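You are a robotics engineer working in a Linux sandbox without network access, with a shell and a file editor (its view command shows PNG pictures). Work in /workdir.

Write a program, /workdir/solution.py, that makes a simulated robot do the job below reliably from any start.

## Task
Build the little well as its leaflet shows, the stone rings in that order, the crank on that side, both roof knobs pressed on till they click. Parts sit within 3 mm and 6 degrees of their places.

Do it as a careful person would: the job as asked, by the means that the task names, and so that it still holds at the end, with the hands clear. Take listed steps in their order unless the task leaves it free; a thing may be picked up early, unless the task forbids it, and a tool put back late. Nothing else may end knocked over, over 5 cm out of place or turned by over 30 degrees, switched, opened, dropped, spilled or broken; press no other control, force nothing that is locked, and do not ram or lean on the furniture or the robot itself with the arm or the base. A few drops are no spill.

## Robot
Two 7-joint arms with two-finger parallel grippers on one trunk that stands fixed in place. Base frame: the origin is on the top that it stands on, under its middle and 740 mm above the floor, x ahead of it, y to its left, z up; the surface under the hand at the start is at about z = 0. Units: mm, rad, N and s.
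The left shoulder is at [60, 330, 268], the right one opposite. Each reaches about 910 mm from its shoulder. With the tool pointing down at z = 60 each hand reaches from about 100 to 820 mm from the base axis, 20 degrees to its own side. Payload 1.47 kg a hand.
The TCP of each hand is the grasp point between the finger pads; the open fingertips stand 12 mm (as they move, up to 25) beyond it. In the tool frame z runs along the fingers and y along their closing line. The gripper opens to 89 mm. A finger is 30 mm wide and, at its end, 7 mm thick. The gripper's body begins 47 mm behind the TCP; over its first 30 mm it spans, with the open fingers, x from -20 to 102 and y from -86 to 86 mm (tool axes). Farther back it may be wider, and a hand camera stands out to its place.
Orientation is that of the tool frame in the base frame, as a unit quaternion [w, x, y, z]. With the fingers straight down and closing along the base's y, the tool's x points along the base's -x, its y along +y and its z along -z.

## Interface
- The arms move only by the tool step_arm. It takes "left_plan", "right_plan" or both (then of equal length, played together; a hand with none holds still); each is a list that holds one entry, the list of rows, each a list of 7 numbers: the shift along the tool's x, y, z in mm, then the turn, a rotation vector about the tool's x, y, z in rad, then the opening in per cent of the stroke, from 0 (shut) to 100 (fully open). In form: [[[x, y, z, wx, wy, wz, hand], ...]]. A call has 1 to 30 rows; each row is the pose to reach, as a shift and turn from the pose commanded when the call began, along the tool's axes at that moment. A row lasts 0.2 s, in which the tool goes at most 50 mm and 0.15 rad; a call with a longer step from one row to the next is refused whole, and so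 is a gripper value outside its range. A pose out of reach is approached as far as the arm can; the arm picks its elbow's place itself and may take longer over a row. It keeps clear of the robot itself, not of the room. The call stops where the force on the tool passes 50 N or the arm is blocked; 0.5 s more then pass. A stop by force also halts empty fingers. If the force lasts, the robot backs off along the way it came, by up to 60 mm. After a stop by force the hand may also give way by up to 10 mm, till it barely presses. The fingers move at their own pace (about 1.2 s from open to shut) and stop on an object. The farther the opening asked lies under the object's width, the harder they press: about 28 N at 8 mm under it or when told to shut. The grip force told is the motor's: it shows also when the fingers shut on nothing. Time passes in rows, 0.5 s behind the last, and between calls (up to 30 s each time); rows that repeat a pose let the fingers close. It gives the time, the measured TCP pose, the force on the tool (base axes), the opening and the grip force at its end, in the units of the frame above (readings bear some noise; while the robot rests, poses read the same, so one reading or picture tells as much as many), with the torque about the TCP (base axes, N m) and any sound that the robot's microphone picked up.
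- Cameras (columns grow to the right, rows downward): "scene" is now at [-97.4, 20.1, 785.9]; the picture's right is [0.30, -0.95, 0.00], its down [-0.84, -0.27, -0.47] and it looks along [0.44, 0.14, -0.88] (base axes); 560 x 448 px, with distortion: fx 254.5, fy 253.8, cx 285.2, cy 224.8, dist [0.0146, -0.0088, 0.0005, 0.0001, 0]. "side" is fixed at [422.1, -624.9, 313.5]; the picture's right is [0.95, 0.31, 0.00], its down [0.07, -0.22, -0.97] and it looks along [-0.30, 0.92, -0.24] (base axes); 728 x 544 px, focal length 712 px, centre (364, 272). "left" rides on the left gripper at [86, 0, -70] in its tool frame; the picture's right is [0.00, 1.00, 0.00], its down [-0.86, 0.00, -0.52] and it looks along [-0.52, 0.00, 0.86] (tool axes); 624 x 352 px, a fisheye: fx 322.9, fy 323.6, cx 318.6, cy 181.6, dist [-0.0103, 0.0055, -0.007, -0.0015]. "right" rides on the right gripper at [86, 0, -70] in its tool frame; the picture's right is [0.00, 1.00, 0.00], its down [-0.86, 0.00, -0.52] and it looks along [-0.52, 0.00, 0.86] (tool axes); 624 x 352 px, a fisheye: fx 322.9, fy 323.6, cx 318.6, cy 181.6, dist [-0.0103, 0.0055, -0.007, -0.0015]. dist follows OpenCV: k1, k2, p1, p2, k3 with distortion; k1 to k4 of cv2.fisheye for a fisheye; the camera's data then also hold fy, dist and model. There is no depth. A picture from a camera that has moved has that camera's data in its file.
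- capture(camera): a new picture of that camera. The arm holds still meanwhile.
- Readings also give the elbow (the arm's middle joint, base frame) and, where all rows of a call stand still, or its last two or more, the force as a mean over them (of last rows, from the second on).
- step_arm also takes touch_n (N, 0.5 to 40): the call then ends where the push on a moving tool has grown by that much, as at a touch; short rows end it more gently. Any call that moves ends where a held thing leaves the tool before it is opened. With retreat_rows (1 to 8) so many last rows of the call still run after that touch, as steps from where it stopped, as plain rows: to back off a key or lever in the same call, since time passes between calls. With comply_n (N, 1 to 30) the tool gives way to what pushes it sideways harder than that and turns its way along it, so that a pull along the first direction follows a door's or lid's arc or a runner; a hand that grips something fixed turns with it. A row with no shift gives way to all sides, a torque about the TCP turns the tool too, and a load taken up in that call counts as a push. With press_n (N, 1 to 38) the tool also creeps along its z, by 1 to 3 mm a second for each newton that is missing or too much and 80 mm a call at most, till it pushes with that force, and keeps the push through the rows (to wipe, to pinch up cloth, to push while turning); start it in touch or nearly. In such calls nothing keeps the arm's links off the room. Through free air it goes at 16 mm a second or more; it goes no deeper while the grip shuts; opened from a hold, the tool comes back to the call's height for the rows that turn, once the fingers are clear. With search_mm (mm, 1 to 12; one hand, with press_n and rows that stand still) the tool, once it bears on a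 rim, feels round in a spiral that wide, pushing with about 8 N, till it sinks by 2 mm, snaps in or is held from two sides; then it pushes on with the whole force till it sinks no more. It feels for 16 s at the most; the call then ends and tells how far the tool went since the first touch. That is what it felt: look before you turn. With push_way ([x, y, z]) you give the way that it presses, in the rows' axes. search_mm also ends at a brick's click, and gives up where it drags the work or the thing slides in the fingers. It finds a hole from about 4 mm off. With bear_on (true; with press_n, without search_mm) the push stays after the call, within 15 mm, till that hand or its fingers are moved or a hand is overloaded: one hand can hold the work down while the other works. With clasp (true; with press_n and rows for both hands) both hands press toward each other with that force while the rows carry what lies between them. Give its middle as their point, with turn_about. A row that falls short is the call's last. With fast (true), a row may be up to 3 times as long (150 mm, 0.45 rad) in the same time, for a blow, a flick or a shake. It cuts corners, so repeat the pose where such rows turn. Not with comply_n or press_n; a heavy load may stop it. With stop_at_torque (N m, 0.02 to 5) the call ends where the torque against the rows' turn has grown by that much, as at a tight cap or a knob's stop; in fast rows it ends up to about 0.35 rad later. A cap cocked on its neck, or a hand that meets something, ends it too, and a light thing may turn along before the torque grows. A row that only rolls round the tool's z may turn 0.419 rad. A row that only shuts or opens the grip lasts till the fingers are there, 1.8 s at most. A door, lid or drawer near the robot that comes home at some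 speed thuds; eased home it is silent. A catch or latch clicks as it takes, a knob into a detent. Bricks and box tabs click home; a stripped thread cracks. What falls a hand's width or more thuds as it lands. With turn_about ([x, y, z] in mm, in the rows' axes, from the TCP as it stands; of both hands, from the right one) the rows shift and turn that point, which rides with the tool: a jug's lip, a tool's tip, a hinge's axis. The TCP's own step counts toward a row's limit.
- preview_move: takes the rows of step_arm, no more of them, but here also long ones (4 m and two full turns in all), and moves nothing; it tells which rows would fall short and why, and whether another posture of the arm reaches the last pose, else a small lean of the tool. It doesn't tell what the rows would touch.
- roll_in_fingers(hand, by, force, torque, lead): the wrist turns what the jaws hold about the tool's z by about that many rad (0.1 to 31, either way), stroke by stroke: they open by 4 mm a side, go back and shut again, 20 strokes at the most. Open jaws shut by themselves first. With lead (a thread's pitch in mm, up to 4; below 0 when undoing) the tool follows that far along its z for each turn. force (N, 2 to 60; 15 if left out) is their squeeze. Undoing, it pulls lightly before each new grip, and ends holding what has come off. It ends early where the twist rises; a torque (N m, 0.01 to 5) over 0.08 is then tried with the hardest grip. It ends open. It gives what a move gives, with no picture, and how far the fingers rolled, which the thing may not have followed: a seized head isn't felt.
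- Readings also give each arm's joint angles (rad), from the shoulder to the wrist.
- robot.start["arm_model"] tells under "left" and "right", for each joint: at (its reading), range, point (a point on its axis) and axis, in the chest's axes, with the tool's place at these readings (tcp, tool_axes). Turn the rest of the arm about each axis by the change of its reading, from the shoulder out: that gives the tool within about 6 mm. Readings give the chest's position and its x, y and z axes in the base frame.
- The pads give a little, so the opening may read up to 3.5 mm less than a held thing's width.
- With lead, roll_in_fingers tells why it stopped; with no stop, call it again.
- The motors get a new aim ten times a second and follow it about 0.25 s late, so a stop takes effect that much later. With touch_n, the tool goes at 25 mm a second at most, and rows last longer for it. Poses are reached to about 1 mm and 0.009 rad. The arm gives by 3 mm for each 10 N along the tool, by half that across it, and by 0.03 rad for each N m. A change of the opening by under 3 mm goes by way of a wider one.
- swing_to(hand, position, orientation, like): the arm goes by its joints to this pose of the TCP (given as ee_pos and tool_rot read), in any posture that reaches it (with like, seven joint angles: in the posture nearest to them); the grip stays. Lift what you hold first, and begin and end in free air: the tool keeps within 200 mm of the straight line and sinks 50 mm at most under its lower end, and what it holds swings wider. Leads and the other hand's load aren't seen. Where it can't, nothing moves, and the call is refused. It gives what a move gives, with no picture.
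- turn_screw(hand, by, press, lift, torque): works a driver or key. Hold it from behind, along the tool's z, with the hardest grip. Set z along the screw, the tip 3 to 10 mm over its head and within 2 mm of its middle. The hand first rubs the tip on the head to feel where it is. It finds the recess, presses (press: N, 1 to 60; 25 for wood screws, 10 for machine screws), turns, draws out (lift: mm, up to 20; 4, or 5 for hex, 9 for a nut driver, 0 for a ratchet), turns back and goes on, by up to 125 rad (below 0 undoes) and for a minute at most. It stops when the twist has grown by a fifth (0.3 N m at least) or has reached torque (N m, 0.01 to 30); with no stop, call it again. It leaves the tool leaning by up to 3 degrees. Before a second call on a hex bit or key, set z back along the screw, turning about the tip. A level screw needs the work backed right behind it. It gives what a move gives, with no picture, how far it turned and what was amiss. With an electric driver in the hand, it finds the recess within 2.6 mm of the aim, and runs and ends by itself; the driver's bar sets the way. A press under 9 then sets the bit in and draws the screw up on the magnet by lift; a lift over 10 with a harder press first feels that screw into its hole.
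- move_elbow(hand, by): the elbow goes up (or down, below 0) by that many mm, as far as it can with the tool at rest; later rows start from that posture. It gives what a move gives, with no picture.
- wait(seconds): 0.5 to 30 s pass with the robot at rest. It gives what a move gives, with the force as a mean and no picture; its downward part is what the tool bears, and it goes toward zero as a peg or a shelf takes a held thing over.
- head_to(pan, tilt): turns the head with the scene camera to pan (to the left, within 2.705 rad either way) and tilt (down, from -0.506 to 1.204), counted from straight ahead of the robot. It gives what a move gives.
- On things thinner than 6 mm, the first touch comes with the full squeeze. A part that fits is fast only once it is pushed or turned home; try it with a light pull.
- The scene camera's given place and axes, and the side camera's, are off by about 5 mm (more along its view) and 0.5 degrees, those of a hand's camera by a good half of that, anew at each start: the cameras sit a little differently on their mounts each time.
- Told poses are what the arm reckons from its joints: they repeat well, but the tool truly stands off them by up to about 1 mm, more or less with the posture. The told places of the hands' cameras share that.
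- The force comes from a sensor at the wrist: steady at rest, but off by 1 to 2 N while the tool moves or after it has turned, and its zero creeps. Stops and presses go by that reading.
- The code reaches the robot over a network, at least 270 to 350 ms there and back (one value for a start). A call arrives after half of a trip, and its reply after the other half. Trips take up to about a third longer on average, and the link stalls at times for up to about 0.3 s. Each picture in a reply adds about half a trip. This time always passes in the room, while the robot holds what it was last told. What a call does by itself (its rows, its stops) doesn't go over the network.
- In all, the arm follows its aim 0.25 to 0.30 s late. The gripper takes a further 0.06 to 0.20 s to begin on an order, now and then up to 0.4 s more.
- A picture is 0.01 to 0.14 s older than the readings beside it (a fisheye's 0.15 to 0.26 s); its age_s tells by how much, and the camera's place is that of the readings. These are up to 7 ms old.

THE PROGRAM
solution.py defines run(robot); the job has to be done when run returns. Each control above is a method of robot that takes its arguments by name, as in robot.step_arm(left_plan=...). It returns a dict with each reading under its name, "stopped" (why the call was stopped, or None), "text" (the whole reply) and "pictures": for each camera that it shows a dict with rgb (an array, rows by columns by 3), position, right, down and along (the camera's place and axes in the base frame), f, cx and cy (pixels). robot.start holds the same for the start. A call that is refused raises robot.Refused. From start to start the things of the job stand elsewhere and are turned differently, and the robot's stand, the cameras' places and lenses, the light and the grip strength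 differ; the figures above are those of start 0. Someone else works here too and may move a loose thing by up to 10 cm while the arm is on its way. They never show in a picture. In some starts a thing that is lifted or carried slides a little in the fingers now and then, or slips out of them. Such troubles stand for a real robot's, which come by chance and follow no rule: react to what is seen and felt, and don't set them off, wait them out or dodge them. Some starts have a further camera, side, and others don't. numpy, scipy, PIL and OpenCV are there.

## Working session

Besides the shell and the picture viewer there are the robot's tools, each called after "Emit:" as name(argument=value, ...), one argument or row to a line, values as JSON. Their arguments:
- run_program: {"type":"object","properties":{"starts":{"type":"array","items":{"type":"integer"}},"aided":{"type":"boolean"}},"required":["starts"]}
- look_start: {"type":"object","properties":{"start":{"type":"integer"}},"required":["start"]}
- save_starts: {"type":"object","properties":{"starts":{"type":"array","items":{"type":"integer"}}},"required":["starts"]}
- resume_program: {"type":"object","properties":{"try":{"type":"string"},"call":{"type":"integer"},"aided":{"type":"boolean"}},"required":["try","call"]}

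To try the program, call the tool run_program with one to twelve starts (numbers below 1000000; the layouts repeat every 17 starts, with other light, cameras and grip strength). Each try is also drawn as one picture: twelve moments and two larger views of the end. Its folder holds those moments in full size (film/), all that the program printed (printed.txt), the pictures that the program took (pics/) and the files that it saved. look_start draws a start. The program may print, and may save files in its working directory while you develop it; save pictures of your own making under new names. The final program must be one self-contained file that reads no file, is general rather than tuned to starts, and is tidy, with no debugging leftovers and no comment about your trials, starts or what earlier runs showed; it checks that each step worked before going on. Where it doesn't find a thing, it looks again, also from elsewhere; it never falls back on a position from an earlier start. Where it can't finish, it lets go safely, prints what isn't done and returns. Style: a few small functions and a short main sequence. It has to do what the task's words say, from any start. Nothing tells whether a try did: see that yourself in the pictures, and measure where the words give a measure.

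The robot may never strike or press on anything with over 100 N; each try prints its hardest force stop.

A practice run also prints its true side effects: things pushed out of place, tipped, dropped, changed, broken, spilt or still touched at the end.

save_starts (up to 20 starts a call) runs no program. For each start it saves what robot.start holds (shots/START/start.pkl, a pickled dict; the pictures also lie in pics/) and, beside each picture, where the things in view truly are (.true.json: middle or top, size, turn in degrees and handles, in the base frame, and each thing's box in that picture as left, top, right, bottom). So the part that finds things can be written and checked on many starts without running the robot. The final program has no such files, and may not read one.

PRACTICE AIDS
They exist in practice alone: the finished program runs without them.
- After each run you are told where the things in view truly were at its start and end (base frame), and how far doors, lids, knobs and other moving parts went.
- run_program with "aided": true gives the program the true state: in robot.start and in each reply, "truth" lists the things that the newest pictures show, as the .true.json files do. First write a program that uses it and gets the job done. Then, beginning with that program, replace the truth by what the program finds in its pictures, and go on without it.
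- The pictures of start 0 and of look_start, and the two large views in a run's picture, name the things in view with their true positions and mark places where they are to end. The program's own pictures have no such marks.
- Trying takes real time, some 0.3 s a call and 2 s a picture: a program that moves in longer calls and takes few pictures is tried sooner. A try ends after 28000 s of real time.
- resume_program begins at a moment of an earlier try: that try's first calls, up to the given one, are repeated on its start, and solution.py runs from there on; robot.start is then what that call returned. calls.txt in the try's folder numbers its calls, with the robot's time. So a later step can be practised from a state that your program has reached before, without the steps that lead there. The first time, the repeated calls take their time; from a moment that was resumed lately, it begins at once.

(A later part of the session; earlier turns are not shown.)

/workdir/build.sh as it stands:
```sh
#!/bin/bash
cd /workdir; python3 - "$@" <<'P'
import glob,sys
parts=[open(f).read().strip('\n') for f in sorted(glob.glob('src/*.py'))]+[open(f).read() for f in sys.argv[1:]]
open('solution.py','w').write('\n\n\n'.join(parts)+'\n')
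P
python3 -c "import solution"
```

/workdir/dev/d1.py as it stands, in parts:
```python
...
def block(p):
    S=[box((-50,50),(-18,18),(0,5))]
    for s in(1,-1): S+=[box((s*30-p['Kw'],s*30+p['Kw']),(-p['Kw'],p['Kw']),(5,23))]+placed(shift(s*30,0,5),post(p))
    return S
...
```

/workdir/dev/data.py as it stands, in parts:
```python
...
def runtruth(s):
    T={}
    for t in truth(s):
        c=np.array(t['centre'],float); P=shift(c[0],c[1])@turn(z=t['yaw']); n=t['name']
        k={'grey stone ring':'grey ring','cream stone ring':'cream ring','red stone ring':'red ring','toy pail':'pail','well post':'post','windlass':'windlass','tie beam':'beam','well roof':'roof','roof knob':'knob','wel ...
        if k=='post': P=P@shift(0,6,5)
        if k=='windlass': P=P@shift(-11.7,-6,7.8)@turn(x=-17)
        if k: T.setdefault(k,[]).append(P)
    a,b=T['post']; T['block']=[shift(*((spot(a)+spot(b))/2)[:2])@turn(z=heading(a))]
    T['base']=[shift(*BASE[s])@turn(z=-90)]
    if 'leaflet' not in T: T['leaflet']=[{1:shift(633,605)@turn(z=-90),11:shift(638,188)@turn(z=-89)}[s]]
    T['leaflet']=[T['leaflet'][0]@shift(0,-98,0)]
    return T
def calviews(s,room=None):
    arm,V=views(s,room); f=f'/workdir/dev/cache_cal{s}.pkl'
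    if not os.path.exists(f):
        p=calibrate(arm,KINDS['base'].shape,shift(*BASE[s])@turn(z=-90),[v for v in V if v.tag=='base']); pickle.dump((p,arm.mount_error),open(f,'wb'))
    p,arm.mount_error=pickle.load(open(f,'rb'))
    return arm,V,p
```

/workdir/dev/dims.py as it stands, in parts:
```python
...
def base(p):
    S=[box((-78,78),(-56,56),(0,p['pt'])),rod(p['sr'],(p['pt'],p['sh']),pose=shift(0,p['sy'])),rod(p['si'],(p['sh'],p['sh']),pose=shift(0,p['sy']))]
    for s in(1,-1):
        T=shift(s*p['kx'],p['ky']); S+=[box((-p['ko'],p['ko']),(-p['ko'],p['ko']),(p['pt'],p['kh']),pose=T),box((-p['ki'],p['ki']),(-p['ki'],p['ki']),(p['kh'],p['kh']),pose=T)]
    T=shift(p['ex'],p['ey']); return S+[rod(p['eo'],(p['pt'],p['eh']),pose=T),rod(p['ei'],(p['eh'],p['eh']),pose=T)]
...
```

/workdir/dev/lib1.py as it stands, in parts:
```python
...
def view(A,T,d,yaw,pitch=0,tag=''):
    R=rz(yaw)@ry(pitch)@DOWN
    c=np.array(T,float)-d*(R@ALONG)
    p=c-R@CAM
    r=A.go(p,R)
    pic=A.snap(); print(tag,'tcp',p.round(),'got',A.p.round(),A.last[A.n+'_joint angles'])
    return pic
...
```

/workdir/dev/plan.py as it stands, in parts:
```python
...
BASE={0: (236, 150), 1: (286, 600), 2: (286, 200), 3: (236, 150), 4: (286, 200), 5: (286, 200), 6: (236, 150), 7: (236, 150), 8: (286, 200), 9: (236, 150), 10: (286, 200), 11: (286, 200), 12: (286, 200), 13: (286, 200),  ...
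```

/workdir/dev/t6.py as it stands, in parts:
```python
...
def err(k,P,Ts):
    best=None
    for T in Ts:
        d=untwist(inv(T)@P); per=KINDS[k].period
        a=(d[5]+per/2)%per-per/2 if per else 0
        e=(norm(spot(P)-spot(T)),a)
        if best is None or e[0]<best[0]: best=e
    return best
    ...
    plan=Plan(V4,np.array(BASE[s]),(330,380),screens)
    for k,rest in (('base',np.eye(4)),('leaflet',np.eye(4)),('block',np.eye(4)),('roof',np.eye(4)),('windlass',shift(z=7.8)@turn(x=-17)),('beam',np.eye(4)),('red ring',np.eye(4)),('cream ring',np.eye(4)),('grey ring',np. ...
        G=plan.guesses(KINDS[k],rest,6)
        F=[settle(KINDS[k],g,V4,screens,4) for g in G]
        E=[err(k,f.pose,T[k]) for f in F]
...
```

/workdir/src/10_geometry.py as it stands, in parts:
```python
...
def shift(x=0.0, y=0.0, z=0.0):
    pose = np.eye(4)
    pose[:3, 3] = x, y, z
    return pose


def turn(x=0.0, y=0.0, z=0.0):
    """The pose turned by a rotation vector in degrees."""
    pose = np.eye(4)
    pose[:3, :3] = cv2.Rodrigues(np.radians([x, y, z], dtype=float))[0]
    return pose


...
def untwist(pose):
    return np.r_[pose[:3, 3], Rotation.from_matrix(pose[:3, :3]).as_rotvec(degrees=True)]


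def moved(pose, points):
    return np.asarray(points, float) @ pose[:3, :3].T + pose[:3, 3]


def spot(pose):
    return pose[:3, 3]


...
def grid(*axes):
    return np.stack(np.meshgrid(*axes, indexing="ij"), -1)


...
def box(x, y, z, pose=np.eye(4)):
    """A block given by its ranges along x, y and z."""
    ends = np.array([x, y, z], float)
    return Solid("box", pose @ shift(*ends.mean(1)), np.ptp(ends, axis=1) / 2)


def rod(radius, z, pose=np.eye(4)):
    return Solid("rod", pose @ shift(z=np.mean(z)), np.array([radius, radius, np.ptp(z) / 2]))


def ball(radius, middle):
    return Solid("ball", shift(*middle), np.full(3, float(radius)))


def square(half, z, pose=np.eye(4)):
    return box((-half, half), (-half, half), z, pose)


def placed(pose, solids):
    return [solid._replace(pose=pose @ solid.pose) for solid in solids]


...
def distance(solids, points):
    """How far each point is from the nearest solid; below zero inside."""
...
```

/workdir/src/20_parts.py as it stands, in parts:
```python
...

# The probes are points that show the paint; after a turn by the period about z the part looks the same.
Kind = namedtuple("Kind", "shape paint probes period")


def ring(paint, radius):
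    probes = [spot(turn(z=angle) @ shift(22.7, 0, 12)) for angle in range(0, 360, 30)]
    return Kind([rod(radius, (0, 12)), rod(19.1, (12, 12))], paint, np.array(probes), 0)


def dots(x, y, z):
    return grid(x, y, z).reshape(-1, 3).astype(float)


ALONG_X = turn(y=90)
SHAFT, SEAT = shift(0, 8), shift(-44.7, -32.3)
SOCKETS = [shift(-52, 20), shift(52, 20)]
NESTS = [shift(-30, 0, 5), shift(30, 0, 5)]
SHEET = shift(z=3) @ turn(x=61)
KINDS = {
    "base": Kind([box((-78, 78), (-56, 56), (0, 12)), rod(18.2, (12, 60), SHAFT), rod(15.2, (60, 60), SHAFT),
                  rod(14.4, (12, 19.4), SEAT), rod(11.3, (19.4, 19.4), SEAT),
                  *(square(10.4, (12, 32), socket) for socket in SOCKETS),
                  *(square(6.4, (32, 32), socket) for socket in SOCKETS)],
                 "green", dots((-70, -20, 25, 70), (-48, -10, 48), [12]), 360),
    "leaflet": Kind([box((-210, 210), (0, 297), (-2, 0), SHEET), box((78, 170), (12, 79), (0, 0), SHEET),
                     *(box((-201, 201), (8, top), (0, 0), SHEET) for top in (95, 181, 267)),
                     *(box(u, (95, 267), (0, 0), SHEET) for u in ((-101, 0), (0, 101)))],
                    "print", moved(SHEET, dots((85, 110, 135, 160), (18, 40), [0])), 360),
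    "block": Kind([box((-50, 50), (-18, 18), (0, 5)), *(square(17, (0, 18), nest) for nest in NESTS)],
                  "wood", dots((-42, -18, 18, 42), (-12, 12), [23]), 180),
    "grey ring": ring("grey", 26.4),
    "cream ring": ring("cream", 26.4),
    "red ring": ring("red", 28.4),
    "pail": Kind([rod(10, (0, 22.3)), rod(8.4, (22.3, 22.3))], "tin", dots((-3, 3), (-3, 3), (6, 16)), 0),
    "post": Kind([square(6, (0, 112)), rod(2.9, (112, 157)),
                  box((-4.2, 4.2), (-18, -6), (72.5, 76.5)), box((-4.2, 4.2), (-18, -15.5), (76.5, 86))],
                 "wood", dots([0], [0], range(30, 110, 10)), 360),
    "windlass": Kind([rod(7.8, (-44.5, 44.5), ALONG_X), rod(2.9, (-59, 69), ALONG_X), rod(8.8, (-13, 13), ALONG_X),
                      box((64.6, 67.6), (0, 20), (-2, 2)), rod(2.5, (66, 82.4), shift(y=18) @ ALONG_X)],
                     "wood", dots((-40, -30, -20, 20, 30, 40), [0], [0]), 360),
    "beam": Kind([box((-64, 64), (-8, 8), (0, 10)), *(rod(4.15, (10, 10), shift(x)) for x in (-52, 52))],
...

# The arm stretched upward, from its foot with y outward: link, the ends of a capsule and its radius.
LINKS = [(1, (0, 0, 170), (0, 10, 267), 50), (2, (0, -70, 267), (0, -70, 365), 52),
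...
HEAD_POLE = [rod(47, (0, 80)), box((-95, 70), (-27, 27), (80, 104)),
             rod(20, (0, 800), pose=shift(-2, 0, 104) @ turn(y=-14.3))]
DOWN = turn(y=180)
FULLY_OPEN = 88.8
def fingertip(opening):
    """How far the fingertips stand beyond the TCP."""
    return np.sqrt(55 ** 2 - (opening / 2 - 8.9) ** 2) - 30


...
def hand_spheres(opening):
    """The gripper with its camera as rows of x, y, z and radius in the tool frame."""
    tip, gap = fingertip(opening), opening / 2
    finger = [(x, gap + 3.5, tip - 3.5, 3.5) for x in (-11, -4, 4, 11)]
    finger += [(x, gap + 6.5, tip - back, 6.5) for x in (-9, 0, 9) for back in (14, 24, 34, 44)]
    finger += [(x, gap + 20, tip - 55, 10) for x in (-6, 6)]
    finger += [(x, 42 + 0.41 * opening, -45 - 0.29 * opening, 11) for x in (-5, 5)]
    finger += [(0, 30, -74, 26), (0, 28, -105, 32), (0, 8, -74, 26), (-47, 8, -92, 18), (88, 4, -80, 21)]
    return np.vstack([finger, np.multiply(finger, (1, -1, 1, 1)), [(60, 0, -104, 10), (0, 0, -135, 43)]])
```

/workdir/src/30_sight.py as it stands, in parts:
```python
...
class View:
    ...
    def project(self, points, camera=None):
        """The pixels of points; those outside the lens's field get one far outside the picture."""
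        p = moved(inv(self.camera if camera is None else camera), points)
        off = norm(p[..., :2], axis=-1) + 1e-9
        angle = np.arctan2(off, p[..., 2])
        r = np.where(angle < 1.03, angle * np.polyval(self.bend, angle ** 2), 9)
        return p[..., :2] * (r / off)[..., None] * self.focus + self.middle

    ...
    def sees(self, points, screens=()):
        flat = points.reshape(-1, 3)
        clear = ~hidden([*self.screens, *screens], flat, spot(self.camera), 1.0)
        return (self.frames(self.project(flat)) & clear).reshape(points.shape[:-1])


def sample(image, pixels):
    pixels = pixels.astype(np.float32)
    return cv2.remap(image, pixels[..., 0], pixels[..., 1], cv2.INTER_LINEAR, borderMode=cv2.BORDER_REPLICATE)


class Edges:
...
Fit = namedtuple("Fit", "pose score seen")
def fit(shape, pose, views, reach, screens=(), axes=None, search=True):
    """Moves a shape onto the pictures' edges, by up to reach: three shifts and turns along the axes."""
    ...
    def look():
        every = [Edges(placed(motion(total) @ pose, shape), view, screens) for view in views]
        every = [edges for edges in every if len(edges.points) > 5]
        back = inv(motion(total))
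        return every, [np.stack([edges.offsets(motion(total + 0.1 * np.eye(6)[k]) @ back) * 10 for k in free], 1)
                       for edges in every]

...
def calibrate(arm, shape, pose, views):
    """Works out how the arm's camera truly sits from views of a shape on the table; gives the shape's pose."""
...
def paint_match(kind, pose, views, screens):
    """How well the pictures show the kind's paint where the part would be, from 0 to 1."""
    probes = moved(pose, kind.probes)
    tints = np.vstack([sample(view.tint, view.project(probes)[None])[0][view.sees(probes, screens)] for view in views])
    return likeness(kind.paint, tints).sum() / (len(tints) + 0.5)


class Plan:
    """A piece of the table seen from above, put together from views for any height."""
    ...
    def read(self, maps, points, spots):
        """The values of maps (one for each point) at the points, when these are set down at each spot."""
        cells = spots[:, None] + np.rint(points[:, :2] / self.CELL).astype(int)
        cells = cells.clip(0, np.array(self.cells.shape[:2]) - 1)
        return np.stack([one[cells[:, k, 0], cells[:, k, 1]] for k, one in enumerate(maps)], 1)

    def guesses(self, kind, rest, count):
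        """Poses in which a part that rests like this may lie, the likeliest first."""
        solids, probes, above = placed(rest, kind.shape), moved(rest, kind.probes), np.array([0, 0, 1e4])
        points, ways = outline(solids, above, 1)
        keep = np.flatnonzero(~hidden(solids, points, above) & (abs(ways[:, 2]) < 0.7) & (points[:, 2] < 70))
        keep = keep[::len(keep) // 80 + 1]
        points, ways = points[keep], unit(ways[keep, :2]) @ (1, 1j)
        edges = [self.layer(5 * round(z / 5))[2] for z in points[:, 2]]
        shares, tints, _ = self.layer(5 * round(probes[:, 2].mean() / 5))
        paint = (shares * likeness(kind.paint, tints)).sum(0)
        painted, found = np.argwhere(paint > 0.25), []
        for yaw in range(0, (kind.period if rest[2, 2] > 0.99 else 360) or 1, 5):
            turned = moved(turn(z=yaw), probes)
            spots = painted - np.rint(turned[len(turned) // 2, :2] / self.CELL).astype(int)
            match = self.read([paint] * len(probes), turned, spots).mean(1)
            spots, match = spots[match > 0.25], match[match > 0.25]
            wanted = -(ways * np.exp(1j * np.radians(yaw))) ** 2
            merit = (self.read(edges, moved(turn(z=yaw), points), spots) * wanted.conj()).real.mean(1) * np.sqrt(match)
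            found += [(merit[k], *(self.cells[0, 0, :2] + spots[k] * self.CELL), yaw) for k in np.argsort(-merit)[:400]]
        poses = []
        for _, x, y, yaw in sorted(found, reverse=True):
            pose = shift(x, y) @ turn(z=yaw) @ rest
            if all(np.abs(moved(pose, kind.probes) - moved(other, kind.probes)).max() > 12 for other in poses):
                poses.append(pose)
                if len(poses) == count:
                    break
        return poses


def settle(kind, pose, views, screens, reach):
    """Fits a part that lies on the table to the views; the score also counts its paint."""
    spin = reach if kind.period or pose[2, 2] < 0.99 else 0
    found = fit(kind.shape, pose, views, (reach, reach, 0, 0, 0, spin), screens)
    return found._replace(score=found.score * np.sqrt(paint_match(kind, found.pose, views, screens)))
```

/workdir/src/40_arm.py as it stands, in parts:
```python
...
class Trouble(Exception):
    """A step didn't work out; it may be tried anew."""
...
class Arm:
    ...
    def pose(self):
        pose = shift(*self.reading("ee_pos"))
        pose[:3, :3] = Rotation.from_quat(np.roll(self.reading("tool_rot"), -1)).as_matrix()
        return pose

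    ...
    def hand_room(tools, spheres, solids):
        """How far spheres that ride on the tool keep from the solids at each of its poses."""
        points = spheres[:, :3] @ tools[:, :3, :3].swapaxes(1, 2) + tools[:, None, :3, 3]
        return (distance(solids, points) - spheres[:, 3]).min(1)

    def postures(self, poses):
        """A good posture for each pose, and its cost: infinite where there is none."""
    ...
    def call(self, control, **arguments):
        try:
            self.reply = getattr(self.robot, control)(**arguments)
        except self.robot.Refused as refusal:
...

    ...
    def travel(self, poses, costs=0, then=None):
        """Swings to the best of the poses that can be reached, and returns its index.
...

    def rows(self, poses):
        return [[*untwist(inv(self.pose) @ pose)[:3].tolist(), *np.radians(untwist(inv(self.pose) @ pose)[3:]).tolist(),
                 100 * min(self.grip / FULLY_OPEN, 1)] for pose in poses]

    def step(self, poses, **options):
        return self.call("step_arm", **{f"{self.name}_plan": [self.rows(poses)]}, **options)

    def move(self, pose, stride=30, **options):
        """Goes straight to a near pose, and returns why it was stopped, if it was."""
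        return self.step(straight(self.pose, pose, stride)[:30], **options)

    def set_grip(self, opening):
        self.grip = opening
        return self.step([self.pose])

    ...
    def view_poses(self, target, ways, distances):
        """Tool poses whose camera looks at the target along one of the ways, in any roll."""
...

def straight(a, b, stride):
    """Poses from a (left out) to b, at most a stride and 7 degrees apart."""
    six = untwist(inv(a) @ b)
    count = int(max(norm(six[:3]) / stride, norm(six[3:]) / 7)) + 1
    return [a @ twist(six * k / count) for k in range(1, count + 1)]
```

View /workdir/dev/m.png

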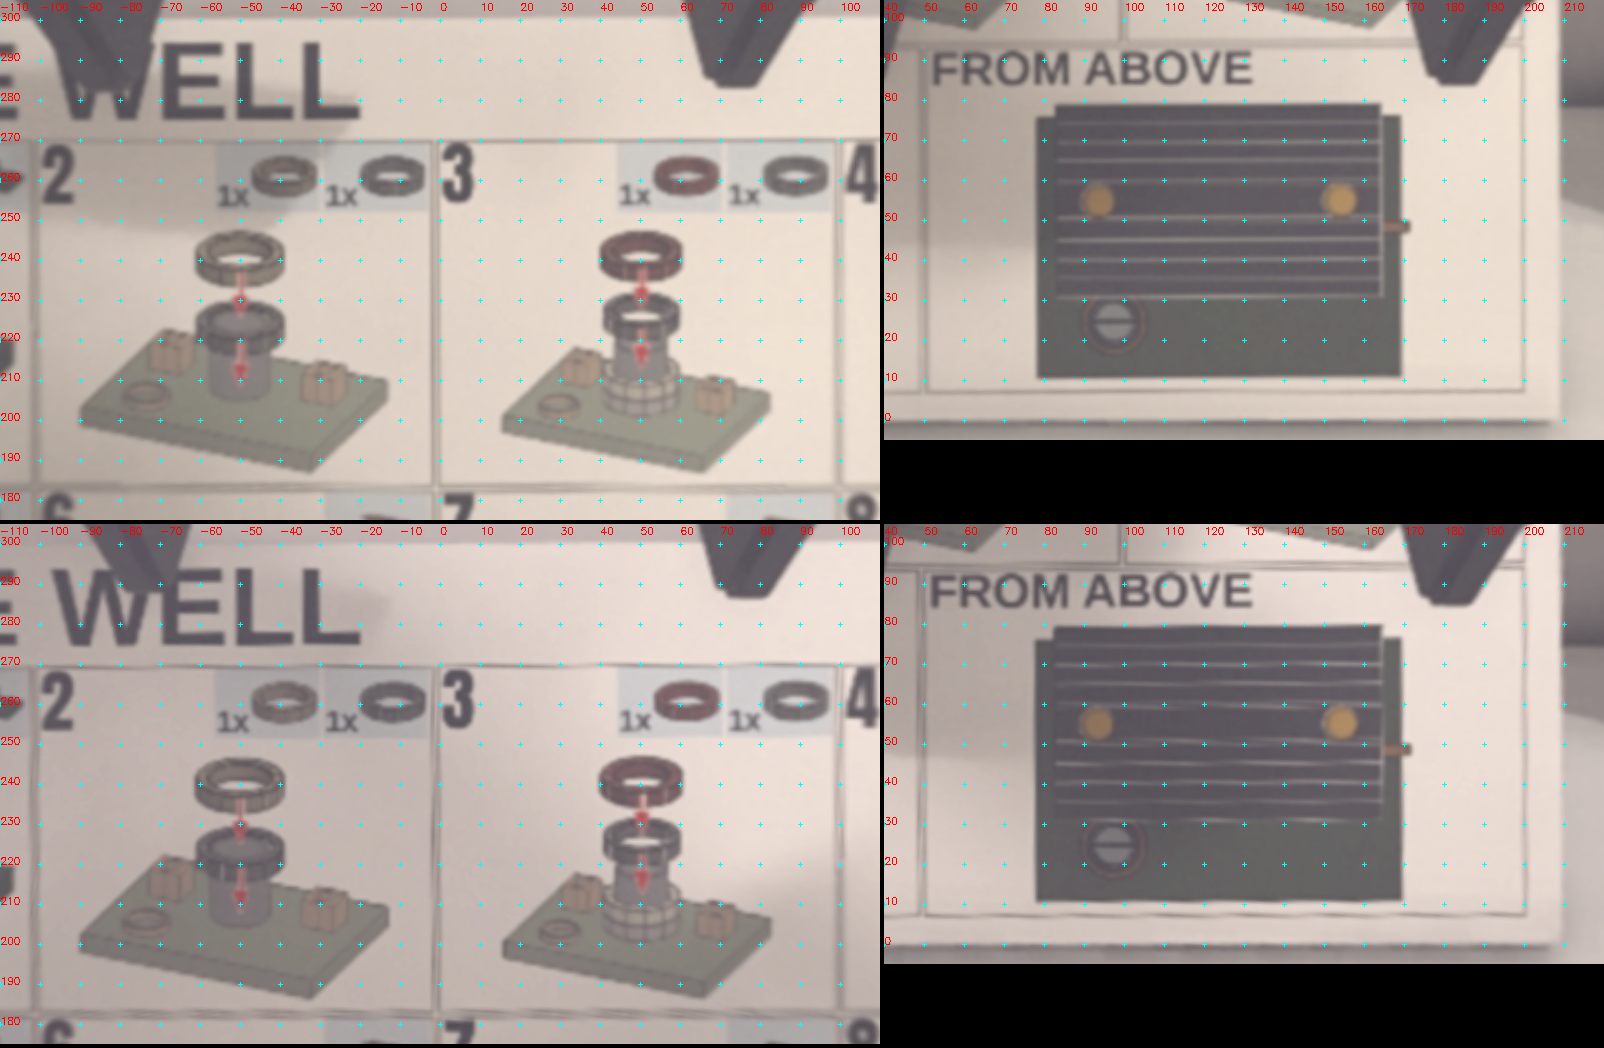

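```bash
cd /workdir && python3 - <<'P'
s=open('src/20_parts.py').read()
a=s.index('# The probes are'); b=s.index('# The arm stretched')
new='''# The probes are points that show the paint; after a turn by the period about z the part looks the same.
Kind = namedtuple("Kind", "shape paint probes period pinch", defaults=[None])
# The fingers close along y on this width at this height, and their tips stay above the floor.
Pinch = namedtuple("Pinch", "width height floor")


def dots(x, y, z):
    return grid(x, y, z).reshape(-1, 3).astype(float)


def ring(paint, radius):
    probes = [spot(turn(z=angle) @ shift(22.7, 0, 12)) for angle in range(0, 360, 30)]
    return Kind([rod(radius, (0, 12)), rod(19.1, (12, 12))], paint, np.array(probes), 0, Pinch(2 * radius, 6, 2))


ALONG_X = turn(y=90)
SHAFT, SEAT = shift(0, 8), shift(-44.7, -32.3)
SOCKETS = [shift(-52, 20), shift(52, 20)]
NESTS = [shift(-30, 0, 5), shift(30, 0, 5)]
SHEET = shift(z=6) @ turn(x=60)
AXLE = shift(z=7.8) @ turn(x=-17)
KINDS = {
    "base": Kind([box((-78, 78), (-56, 56), (0, 12)), rod(18.2, (12, 60), SHAFT), rod(15.2, (60, 60), SHAFT),
                  rod(14.4, (12, 19.4), SEAT), rod(11.3, (19.4, 19.4), SEAT),
                  *(square(10.4, (12, 32), socket) for socket in SOCKETS),
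                  *(square(6.4, (32, 32), socket) for socket in SOCKETS)],
                 "green", dots((-70, -20, 25, 70), (-48, -10, 48), [12]), 360),
    "leaflet": Kind([box((-210, 210), (0, 300), (-2, 0), SHEET), box((78.5, 169.5), (11, 77.5), (0, 0), SHEET),
                     *(box((-201, 201), (7.5, top), (0, 0), SHEET) for top in (94.5, 182, 269.5)),
                     *(box(u, (95, 269), (0, 0), SHEET) for u in ((-101, 0), (0, 101)))],
                    "print", moved(SHEET, dots((85, 110, 135, 160), (18, 40), [0])), 360),
    "block": Kind([box((-50, 50), (-18, 18), (0, 5)), *(square(17, (0, 18), nest) for nest in NESTS)],
                  "wood", dots((-42, -18, 18, 42), (-12, 12), [23]), 180),
    "grey ring": ring("grey", 26.4),
    "cream ring": ring("cream", 26.4),
    "red ring": ring("red", 28.4),
    "pail": Kind([rod(10, (0, 22.3)), rod(8.4, (22.3, 22.3)),
                  *(rod(0.8, (-3.3, 3.3), shift(z=21.5) @ turn(y=angle) @ shift(z=10.4) @ ALONG_X) for angle in range(-72, 73, 36))],
                 "tin", dots((-3, 3), (-3, 3), (6, 16)), 180, Pinch(20, 16, 10)),
    "post": Kind([square(6, (0, 112)), rod(2.9, (112, 157)),
                  box((-4.2, 4.2), (-18, -6), (72.5, 76.5)), box((-4.2, 4.2), (-18, -15.5), (76.5, 86))],
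                 "wood", dots([0], [0], range(30, 110, 10)), 360, Pinch(12, 102, 92)),
    "windlass": Kind(placed(AXLE, [rod(7.8, (-44.5, 44.5), ALONG_X), rod(2.9, (-59, 69), ALONG_X), rod(8.8, (-13, 13), ALONG_X),
                                   box((64.6, 67.6), (0, 20), (-2, 2)), rod(2.5, (66, 82.4), shift(y=18) @ ALONG_X)]),
                     "wood", dots((-40, -30, -20, 20, 30, 40), [0], [7.8]), 360, Pinch(16, 7.8, 2)),
    "beam": Kind([box((-64, 64), (-8, 8), (0, 10)), *(rod(4.15, (10, 10), shift(x)) for x in (-52, 52))],
                 "wood", dots((-60, -40, -20, 0, 20, 40, 60), [0], [10]), 180, Pinch(16, 5, 2)),
    "roof": Kind([box((-70, 70), (-7, 7), (22, 37)), *(rod(4.15, (37, 37), shift(x)) for x in (-52, 52)),
                  *(box((-70, 70), (0, 42), (-3, 0), turn(z=way) @ shift(0, 7, 27) @ turn(x=-35.5)) for way in (0, 180))],
                 "slate", dots((-60, -20, 20, 60), (-28, 28), [12]), 180, Pinch(14, 33, 28.5)),
    "knob": Kind([rod(6.7, (0, 6.5)), ball(7.3, (0, 0, 10.5))], "brass", dots((-2, 2), (-2, 2), [9]), 0, Pinch(15, 10, 3)),
}

'''
open('src/20_parts.py','w').write(s[:a]+new+s[b:])
s=open('src/30_sight.py').read()
s=s.replace('''def settle(kind, pose, views, screens, reach):
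    """Fits a part that lies on the table to the views; the score also counts its paint."""
    spin = reach if kind.period or pose[2, 2] < 0.99 else 0
    found = fit(kind.shape, pose, views, (reach, reach, 0, 0, 0, spin), screens)
    return found._replace(score=found.score * np.sqrt(paint_match(kind, found.pose, views, screens)))
''','''def settle(kind, pose, views, screens, reach=(4, 4, 0, 0, 0, 4), axes=None):
    """Fits a part to the views; the score also counts its paint, and is nil where little of it is seen."""
    found = fit(kind.shape, pose, views, reach, screens, axes)
    paint = paint_match(kind, found.pose, views, screens)
    return found._replace(score=found.score * np.sqrt(paint) * min(1, found.seen / 0.6))


def table_edge(view, beyond):
    """The strength and y of the longest step from light to dark that runs along x, beyond a given y."""
    cells = grid(spot(view.camera)[0] + np.arange(-200, 200, 8), np.arange(beyond, beyond + 500), [0])[:, :, 0]
    light = np.where(view.sees(cells), sample(view.tint[..., 0], view.project(cells)), np.nan)
    drop = np.sort(np.nan_to_num(light[:, :-6] - light[:, 6:], nan=-1), 0)[-24:].mean(0, where=np.arange(24)[:, None] < 8)
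    return drop.max(), beyond + 3 + drop.argmax()
''')
open('src/30_sight.py','w').write(s)
P
./build.sh; cd dev; sed -i "s/P=P@shift(-11.7,-6,7.8)@turn(x=-17)/P=P@shift(-11.7,-6,0)/" data.py; sed -i "s/shift(z=7.8)@turn(x=-17)/np.eye(4)/; s/settle(KINDS\[k\],g,V4,screens,4)/settle(KINDS[k],g,V4,screens)/" t6.py
cat > t8.py <<'E'
from data import *
for s in range(17):
    arm,V,p=calviews(s); by=BASE[s][1]
    print(s,' '.join('%.2f:%d'%(lambda r:(r[0],r[1]-by))(table_edge(v,by+100)) for v in V[:8]))
E
export OMP_NUM_THREADS=1; python3 t8.py; python3 t6.py "range(0,17,2)" | cut -c1-250
```

```text
0 0.61:334 0.20:333 0.03:133 0.43:335 0.01:179 0.01:135 -1.00:103 -1.00:103
1 0.73:334 0.23:330 0.30:331 0.76:333 0.02:226 0.02:207 -0.88:103 -1.00:103
2 0.64:335 0.19:340 -0.00:263 0.52:335 0.01:243 -0.00:194 -1.00:103 -1.00:103
3 0.55:332 0.26:330 0.02:140 0.47:333 0.01:150 0.01:145 -1.00:103 -1.00:103
4 0.49:334 0.25:334 0.01:222 0.54:334 0.01:224 0.00:214 -1.00:103 -1.00:103
5 0.36:335 0.19:332 0.03:125 0.54:335 0.01:134 -0.01:221 -1.00:103 -1.00:103
6 0.49:335 0.05:165 0.07:329 0.43:334 0.01:161 0.02:166 -1.00:103 -1.00:103
7 0.58:335 0.31:337 0.02:103 0.59:333 0.01:103 0.01:189 -1.00:103 -1.00:103
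8 0.61:333 0.25:333 0.01:209 0.48:333 0.02:200 0.03:208 -1.00:103 -1.00:103
9 0.71:336 0.25:333 0.02:131 0.52:336 0.02:185 0.02:175 -1.00:103 -1.00:103
10 0.75:335 0.26:333 0.01:145 0.59:335 0.01:249 0.01:166 -1.00:103 -1.00:103
11 0.76:333 0.23:333 0.01:202 0.56:332 0.03:103 0.00:189 -1.00:103 -1.00:103
12 0.47:334 0.23:333 0.03:151 0.55:334 0.02:138 0.01:157 -1.00:103 -1.00:103
13 0.55:333 0.27:331 0.03:143 0.49:334 0.01:116 0.00:212 -1.00:103 -1.00:103
14 0.51:335 0.24:332 0.20:333 0.59:336 0.01:146 0.01:137 -1.00:103 -1.00:103
15 0.56:333 0.16:335 -0.00:221 0.48:333 0.01:239 0.02:135 -1.00:103 -1.00:103
16 0.75:334 0.24:335 0.02:111 0.55:332 0.01:135 -0.01:251 -1.00:103 -1.00:103
0 base 0:0.43|0.17 leafl |0.34 block 0:0.36|0.20 roof 0:0.42|0.28 windl 0:0.43|0.32 beam 0:0.56|0.35 red r 0:0.54|0.00 cream 0:0.48|0.10 grey  0:0.56,1:0.43|0.22 pail |0.23 knob 0:0.44,1:0.40|0.14 15s
2 base 0:0.32|0.15 leafl |0.18 block 0:0.25|0.18 roof 0:0.32|0.21 windl 0:0.30|0.22 beam 0:0.39|0.27 red r 0:0.48|0.00 cream 0:0.46|0.12 grey  0:0.45,1:0.40|0.25 pail |0.19 knob 0:0.33,1:0.36|0.12 14s
4 base 0:0.40|0.19 leafl |0.26 block 0:0.34|0.19 roof 0:0.43|0.29 windl 0:0.49|0.34 beam 0:0.65|0.36 red r 0:0.58|0.17 cream 0:0.54|0.19 grey  0:0.60,1:0.60|0.25 pail |0.19 knob 0:0.61,1:0.49|0.19 15s
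6 base 0:0.37|0.14 leafl |0.24 block 0:0.29|0.16 roof 0:0.46|0.29 windl |0.22 beam 0:0.50|0.28 red r 0:0.56|0.00 cream 0:0.39|0.11 grey  0:0.55,1:0.47|0.21 pail |0.24 knob 0:0.51,1:0.46|0.16 16s
8 base 0:0.53|0.23 leafl 2:0.35|0.25 block 0:0.42|0.22 roof 0:0.53|0.29 windl 0:0.42|0.24 beam 0:0.58|0.33 red r 0:0.34|0.00 cream 0:0.58|0.13 grey  0:0.63,1:0.60|0.27 pail |0.24 knob 0:0.54,1:0.54|0.17 16s
10 base 0:0.46|0.21 leafl |0.29 block 0:0.36|0.21 roof 0:0.48|0.34 windl 0:0.43|0.30 beam 0:0.51|0.23 red r 0:0.54|0.17 cream 0:0.39|0.11 grey  0:0.59,1:0.55|0.26 pail |0.20 knob 0:0.48,1:0.52|0.17 15s
12 base 0:0.41|0.19 leafl 2:0.32|0.17 block 0:0.34|0.15 roof 0:0.41|0.22 windl 0:0.40|0.27 beam 0:0.59|0.32 red r 0:0.48|0.00 cream 0:0.48|0.22 grey  0:0.55,2:0.37|0.24 pail |0.28 knob 0:0.50,1:0.42|0.13 16s
14 base 0:0.35|0.15 leafl |0.44 block 0:0.26|0.18 roof 0:0.36|0.22 windl 0:0.37|0.25 beam 0:0.47|0.33 red r 0:0.46|0.00 cream 0:0.41|0.15 grey  0:0.48,1:0.37|0.22 pail |0.19 knob 0:0.40,1:0.50|0.19 15s
16 base 0:0.34|0.17 leafl |0.18 block 0:0.24|0.15 roof 0:0.36|0.25 windl 0:0.32|0.25 beam 0:0.48|0.31 red r 0:0.41|0.00 cream 0:0.37|0.20 grey  0:0.51,1:0.38|0.24 pail |0.18 knob 0:0.32,1:0.40|0.17 13s
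```

```bash
cd /workdir && sed -i 's/(abs(ways\[:, 2\]) < 0.7)/(abs(ways[:, 2]) < 0.9)/' src/30_sight.py && ./build.sh && cd dev && cat > t9.py <<'E'
from data import *
from t6 import err
import time
for s in range(17):
    arm,V,p=calviews(s); T=runtruth(s); out=[]
    for vs in (V[:2],V[7:8]):
        t=time.time()
        plan=Plan(vs,np.array(BASE[s])+(260,0),(130,400),[]); k='leaflet'
        F=[settle(KINDS[k],g,vs,[],(8,12,0,0,0,3)) for g in plan.guesses(KINDS[k],np.eye(4),6)]
        out.append(' '.join('%.2f(%.0f,%.0f)'%(f.score,*err(k,f.pose,T[k])) for f in sorted(F,key=lambda f:-f.score)[:2])+' %.1fs'%(time.time()-t))
    vs=V[:4]; k='pail'; plan=Plan(vs,spot(T[k][0])[:2],(100,100),[])
    F=[settle(KINDS[k],g,vs,[]) for g in plan.guesses(KINDS[k],np.eye(4),6)]
    out.append(' '.join('%.2f(%.0f,%.0f)'%(f.score,*err(k,f.pose,T[k])) for f in sorted(F,key=lambda f:-f.score)[:3]))
    print(s,' | '.join(out))
E
OMP_NUM_THREADS=1 python3 t9.py
```

```text
0 0.33(4,0) 0.33(4,0) 3.0s | 0.42(3,0) 0.28(439,-130) 3.1s | 0.23(2,-12) 0.21(2,-31) 0.15(3,31)
1 0.32(5,0) 0.32(5,0) 2.9s | 0.17(348,-90) 0.16(337,-90) 2.0s | 0.29(2,-9) 0.25(2,-80) 0.22(3,4)
2 0.25(5,-0) 0.24(7,-0) 4.3s | 0.36(3,-1) 0.32(1,0) 3.2s | 0.19(3,-3) 0.18(7,-73) 0.18(3,-7)
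3 0.29(352,87) 0.27(347,87) 3.8s | 0.15(349,-93) 0.14(353,-93) 2.3s | 0.28(1,-16) 0.24(1,54) 0.21(6,-5)
4 0.30(337,92) 0.30(346,92) 2.9s | 0.39(2,0) 0.12(335,-88) 2.4s | 0.23(1,-32) 0.20(3,-81) 0.16(4,-66)
5 0.22(4,-0) 0.13(32,180) 6.1s | 0.20(144,180) 0.19(164,180) 2.4s | 0.21(2,-46) 0.19(2,74) 0.18(1,-78)
6 0.26(6,0) 0.15(417,92) 2.1s | 0.26(1,1) 0.15(343,-88) 2.4s | 0.20(0,65) 0.17(2,-54) 0.12(97,85)
7 0.30(343,90) 0.30(353,90) 3.2s | 0.32(3,-0) 0.12(140,-0) 2.5s | 0.25(5,17) 0.23(4,-68) 0.20(1,-48)
8 0.39(2,0) 0.39(2,0) 3.2s | 0.41(3,0) 0.10(454,-88) 2.6s | 0.27(1,18) 0.24(1,-66) 0.16(90,65)
9 0.38(7,-0) 0.32(4,-1) 3.1s | 0.18(351,-89) 0.16(348,-89) 2.5s | 0.22(1,-36) 0.22(2,78) 0.15(98,-74)
10 0.36(354,90) 0.35(360,90) 3.2s | 0.28(2,0) 0.28(2,0) 3.1s | 0.20(2,-44) 0.19(2,-14) 0.17(1,-49)
11 0.30(2,-0) 0.30(2,-0) 4.1s | 0.37(4,-0) 0.37(4,-0) 3.2s | 0.24(0,-26) 0.20(0,44) 0.14(111,52)
12 0.32(4,-0) 0.32(4,-0) 4.5s | 0.47(2,-0) 0.47(2,-0) 3.0s | 0.28(3,-14) 0.26(2,-18) 0.26(3,44)
13 0.46(4,0) 0.41(2,1) 3.2s | 0.48(2,0) 0.46(5,1) 3.4s | 0.21(2,-3) 0.20(2,71) 0.12(15,1)
14 0.26(421,91) 0.26(422,91) 3.4s | 0.21(6,0) 0.12(356,-89) 2.6s | 0.16(5,81) 0.15(6,10) 0.13(80,74)
15 0.27(5,-0) 0.27(5,-0) 3.6s | 0.36(2,-0) 0.36(2,-0) 3.7s | 0.23(1,0) 0.19(2,23) 0.11(66,24)
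16 0.33(331,90) 0.31(338,90) 4.3s | 0.16(355,-90) 0.16(368,-89) 2.1s | 0.25(1,19) 0.18(3,-73) 0.18(4,-69)
```

```bash
cd /workdir && python3 - <<'P'
s=open('src/20_parts.py').read()
a=s.index('    "pail": Kind('); b=s.index('    "post": Kind(')
s=s[:a]+'''    "pail": Kind([rod(10, (0, 22.3)), rod(8.4, (22.3, 22.3))], "tin", dots((-3, 3), (-3, 3), (6, 16)), 0, Pinch(20, 16, 10)),
'''+s[b:]
s=s.replace('''    finger += [(x, gap + 6.5,''','''    finger += [(x, gap + y, tip, 0) for x in (-15, 15) for y in (0, 7)]
    finger += [(x, gap + 6.5,''')
open('src/20_parts.py','w').write(s)
s=open('src/30_sight.py').read()
s=s.replace('def guesses(self, kind, rest, count):','def guesses(self, kind, rest, yaws, count=6):').replace('for yaw in range(0, (kind.period if rest[2, 2] > 0.99 else 360) or 1, 5):','for yaw in yaws:')
open('src/30_sight.py','w').write(s)
s=open('src/40_arm.py').read()
a=s.index('    def rows(self, poses):'); b=s.index('    def set_grip(')
s=s[:a]+'''    def step(self, poses, **options):
        sixes = [untwist(inv(self.pose) @ pose) for pose in poses]
        rows = [[*six[:3].tolist(), *np.radians(six[3:]).tolist(), 100 * min(self.grip / FULLY_OPEN, 1)] for six in sixes]
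        return self.call("step_arm", **{f"{self.name}_plan": [rows]}, **options)

    def move(self, pose, stride=25, **options):
        """Goes straight to a near pose, and returns why it was stopped, if it was."""
        return self.step(straight(self.pose, pose, stride)[:30], **options)

'''+s[b:]
s=s.replace('''def straight(a, b, stride):''','''def straight(a, b, stride):''')
open('src/40_arm.py','w').write(s)
P
cat > src/50_room.py <<'E'
# ---------------------------------------------------------------- finding things

SURE = 0.24  # a fit that scores less isn't believed


class Thing:
    def __init__(self, name, pose=None):
        self.name, self.kind, self.pose = name, KINDS[name], pose

    @property
    def solids(self):
        return [] if self.pose is None else placed(self.pose, self.kind.shape)


class Room:
    """What is known of the place. Things not known are taken to be no higher than the clutter."""

    def __init__(self):
        self.wall, self.wall_strength, self.clutter = 2000, 0.12, 275
        self.base, self.leaflet, self.block = Thing("base"), Thing("leaflet"), Thing("block")
        self.idle_arm, self.parts, self.views = [], [], []

    def fixed(self):
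        return [box((-500, 1500), (self.wall, self.wall + 500), (0, 1500)), *HEAD_POLE, *self.idle_arm, *self.leaflet.solids[:1]]

    def things(self, but=()):
        return [solid for thing in (self.base, self.block, *self.parts) if thing not in but for solid in thing.solids]

    def solids(self):
        return [*self.fixed(), *self.things(), box((-500, 1500), (-1500, 1500), (-50, self.clutter))]

    def obstacles(self, but=()):
        return [*self.fixed(), *self.things(but), box((-500, 1500), (-1500, 1500), (-50, 0))]

    def note(self, view):
        """Keeps a view of the table, and takes the wall to stand just behind the table's edge in it."""
        self.views.append(view)
        strength, edge = table_edge(view, int(spot(view.camera)[1]) + 30)
        if strength > self.wall_strength:
            self.wall, self.wall_strength = edge + 5, strength

    def search(self, thing, views, middle, half, yaws=None):
        """The best fit for a thing within half of the middle, apart from the other things."""
        kind, others = thing.kind, self.things([thing])
        plan = Plan(views, middle[:2], half, HEAD_POLE + others)
        guesses = plan.guesses(kind, np.eye(4), yaws or range(0, kind.period or 1, 5))
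        fits = [settle(kind, pose, views, HEAD_POLE + others) for pose in guesses]
        fits = [found for found in fits if np.median(distance(others, moved(found.pose, kind.probes))) > 2]
        return max(fits, key=lambda found: found.score, default=Fit(None, 0, 0))


def look_down(arm, x, y, heights, turned=0):
    """Takes a picture of the table round a spot, with its long side about along y unless turned."""
    ways = [moved(turn(z=around) @ turn(y=lean), (0, 0, -1)) for around, lean in [(0, 0), *((a, 15) for a in range(0, 360, 60))]]
    poses = arm.view_poses(np.array([x, y, 0]), ways, heights)
    cameras = turn(z=turned) @ poses @ arm.mount
    try:
        arm.travel(poses, 100 * (1 + cameras[:, 2, 2]) + 10 * (1 + poses[:, 2, 2]) + 8 * abs(cameras[:, 0, 0]))
    except Trouble:
        return []
    arm.room.note(arm.look())
    return arm.room.views[-1:]


def park(arm, room):
    arm.travel([shift(*(arm.foot + (270, -50, 350))) @ turn(z=yaw) @ DOWN for yaw in range(-60, 61, 30)])
    room.idle_arm = arm.solids(range(1, 8)) + [ball(110, moved(arm.pose, (20, 0, -70)))]


def find_base(arm, room):
    start = spot(arm.pose)[1] - 100
    for x, dy in itertools.product((280, 480, 150), (0, -250, 250, -500)):
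        views = look_down(arm, x, start + dy, (400, 440))
        found = room.search(room.base, views, (x, start + dy), (300, 450)) if views else Fit(None, 0, 0)
        if found.score > SURE:
            room.base.pose = found.pose
            return
    raise Trouble("didn't find the base")


def find_leaflet(arm, room):
    x, y, _ = spot(room.base.pose)
    for dy in (0, 150, -150, 300, -300):
        look_down(arm, x + 200, y + dy, (400, 440))
        found = room.search(room.leaflet, room.views, (x + 280, y), (160, 500), range(-110, -69))
        if found.score > SURE:
            room.leaflet.pose, room.clutter = found.pose, 170
            return
    raise Trouble("didn't find the leaflet")


def find_posts(room, views):
    """The two posts as they stand in their block."""
    posts = []
    for nest in NESTS:
        fits = [settle(KINDS["post"], room.block.pose @ nest @ turn(z=yaw), views, room.things(), (2, 2, 0, 0, 0, 2))
                for yaw in (0, 180)]
        posts.append(max(fits, key=lambda found: found.score))
    return posts


def find(arm, room, thing, around):
    """Finds a thing on the table in the views so far, or else in new ones, first from over a spot."""
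    x, y, _ = spot(room.base.pose)
    lookouts = [(x + dx, y + dy) for dx in (-130, 130) for dy in (-190, 0, 190)]
    lookouts = [around[:2], *sorted(lookouts, key=lambda at: norm(at - around[:2]))]
    for k, at in enumerate(lookouts * 2):
        found = room.search(thing, room.views[-6:], (x, y), (360, 420)) if room.views else Fit(None, 0, 0)
        if found.score > SURE:
            thing.pose = found.pose
            return
        look_down(arm, *at, (270, 310), 90 * (k >= len(lookouts)))
    raise Trouble(f"didn't find the {thing.name}")


def survey(arm, room):
    x, y, _ = spot(room.base.pose)
    for dx, dy in ((110, 170), (-110, 170), (-130, -150), (110, -150)):
        look_down(arm, x + dx, y + dy, (300, 340))
    find(arm, room, room.block, np.array([x, y + 150]))
    room.parts = [Thing("post", found.pose) for found in find_posts(room, room.views)]
    room.clutter = 55
    for name in ("roof", "beam", "windlass", "red ring", "cream ring", "grey ring", "grey ring", "knob", "knob", "pail"):
        room.parts.append(Thing(name))
        find(arm, room, room.parts[-1], np.array([x - 100, y + 100]))


def calibrate_on_base(arm, room):
    views = []
    for yaw in (90, 180, 270):
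        offers = list(itertools.product((0, -20, 20), (115, 145, 185)))
        arm.travel([shift(*spot(room.base.pose)[:2], z) @ turn(z=yaw + more) @ DOWN for more, z in offers],
                   [abs(more) / 4 + z / 4 for more, z in offers])
        views.append(arm.look())
    room.base.pose = calibrate(arm, room.base.kind.shape, room.base.pose, views)
E
cat > src/60_job.py <<'E'
# ---------------------------------------------------------------- picking and placing

def grasps(kind):
    """Ways to hold a part, as poses of the tool in the part's frame, and what each costs."""
    width, height, floor = kind.pinch
    for lean in (0, 8, -8, 16, -16, 24, -24, 32, -32):
        aside = np.clip(lean / 2, -9, 9)
        over = (height - floor - (15 - abs(aside)) * np.sin(np.radians(abs(lean)))) / np.cos(np.radians(lean))
        yield shift(z=height) @ turn(y=lean) @ DOWN @ shift(aside, 0, over - fingertip(width)), abs(lean) / 2


def spins(period):
    return [turn(z=yaw) for yaw in range(0, 360, period or 15)]


def openings(kind):
    return kind.pinch.width, kind.pinch.width + 14


def tightness(arm, tools, kind, solids):
    """What it costs that the hand, shut or open, comes near the solids: infinite if it would touch."""
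    spheres = np.vstack([hand_spheres(opening) for opening in openings(kind)])
    room = np.min([arm.hand_room(shift(z=rise) @ tools, spheres, solids + arm.column) for rise in (0, 15, 30, 45)], 0)
    return np.where(room > 1, 30 / np.maximum(room, 1), np.inf)


def plan_pick(arm, room, part, goal):
    """Tool poses that grip the part such that it can be put at the goal, with their costs."""
    tools, costs = [], []
    for grasp, cost in grasps(part.kind):
        for spin in spins(180) if part.kind.period else spins(360):
            ends = np.array([goal @ other @ spin @ grasp for other in spins(part.kind.period)])
            ending = arm.postures(ends)[1] / 2 + tightness(arm, ends, part.kind, room.things([part]) + room.fixed())
            starts = [part.pose @ other @ spin @ grasp for other in spins(part.kind.period and 360)]
            tools += starts
            costs += [cost + ending.min()] * len(starts)
    tools = np.array(tools)
    return tools, costs + tightness(arm, tools, part.kind, room.things([part]) + room.fixed())
E
echo
```

```text
(no output)
```

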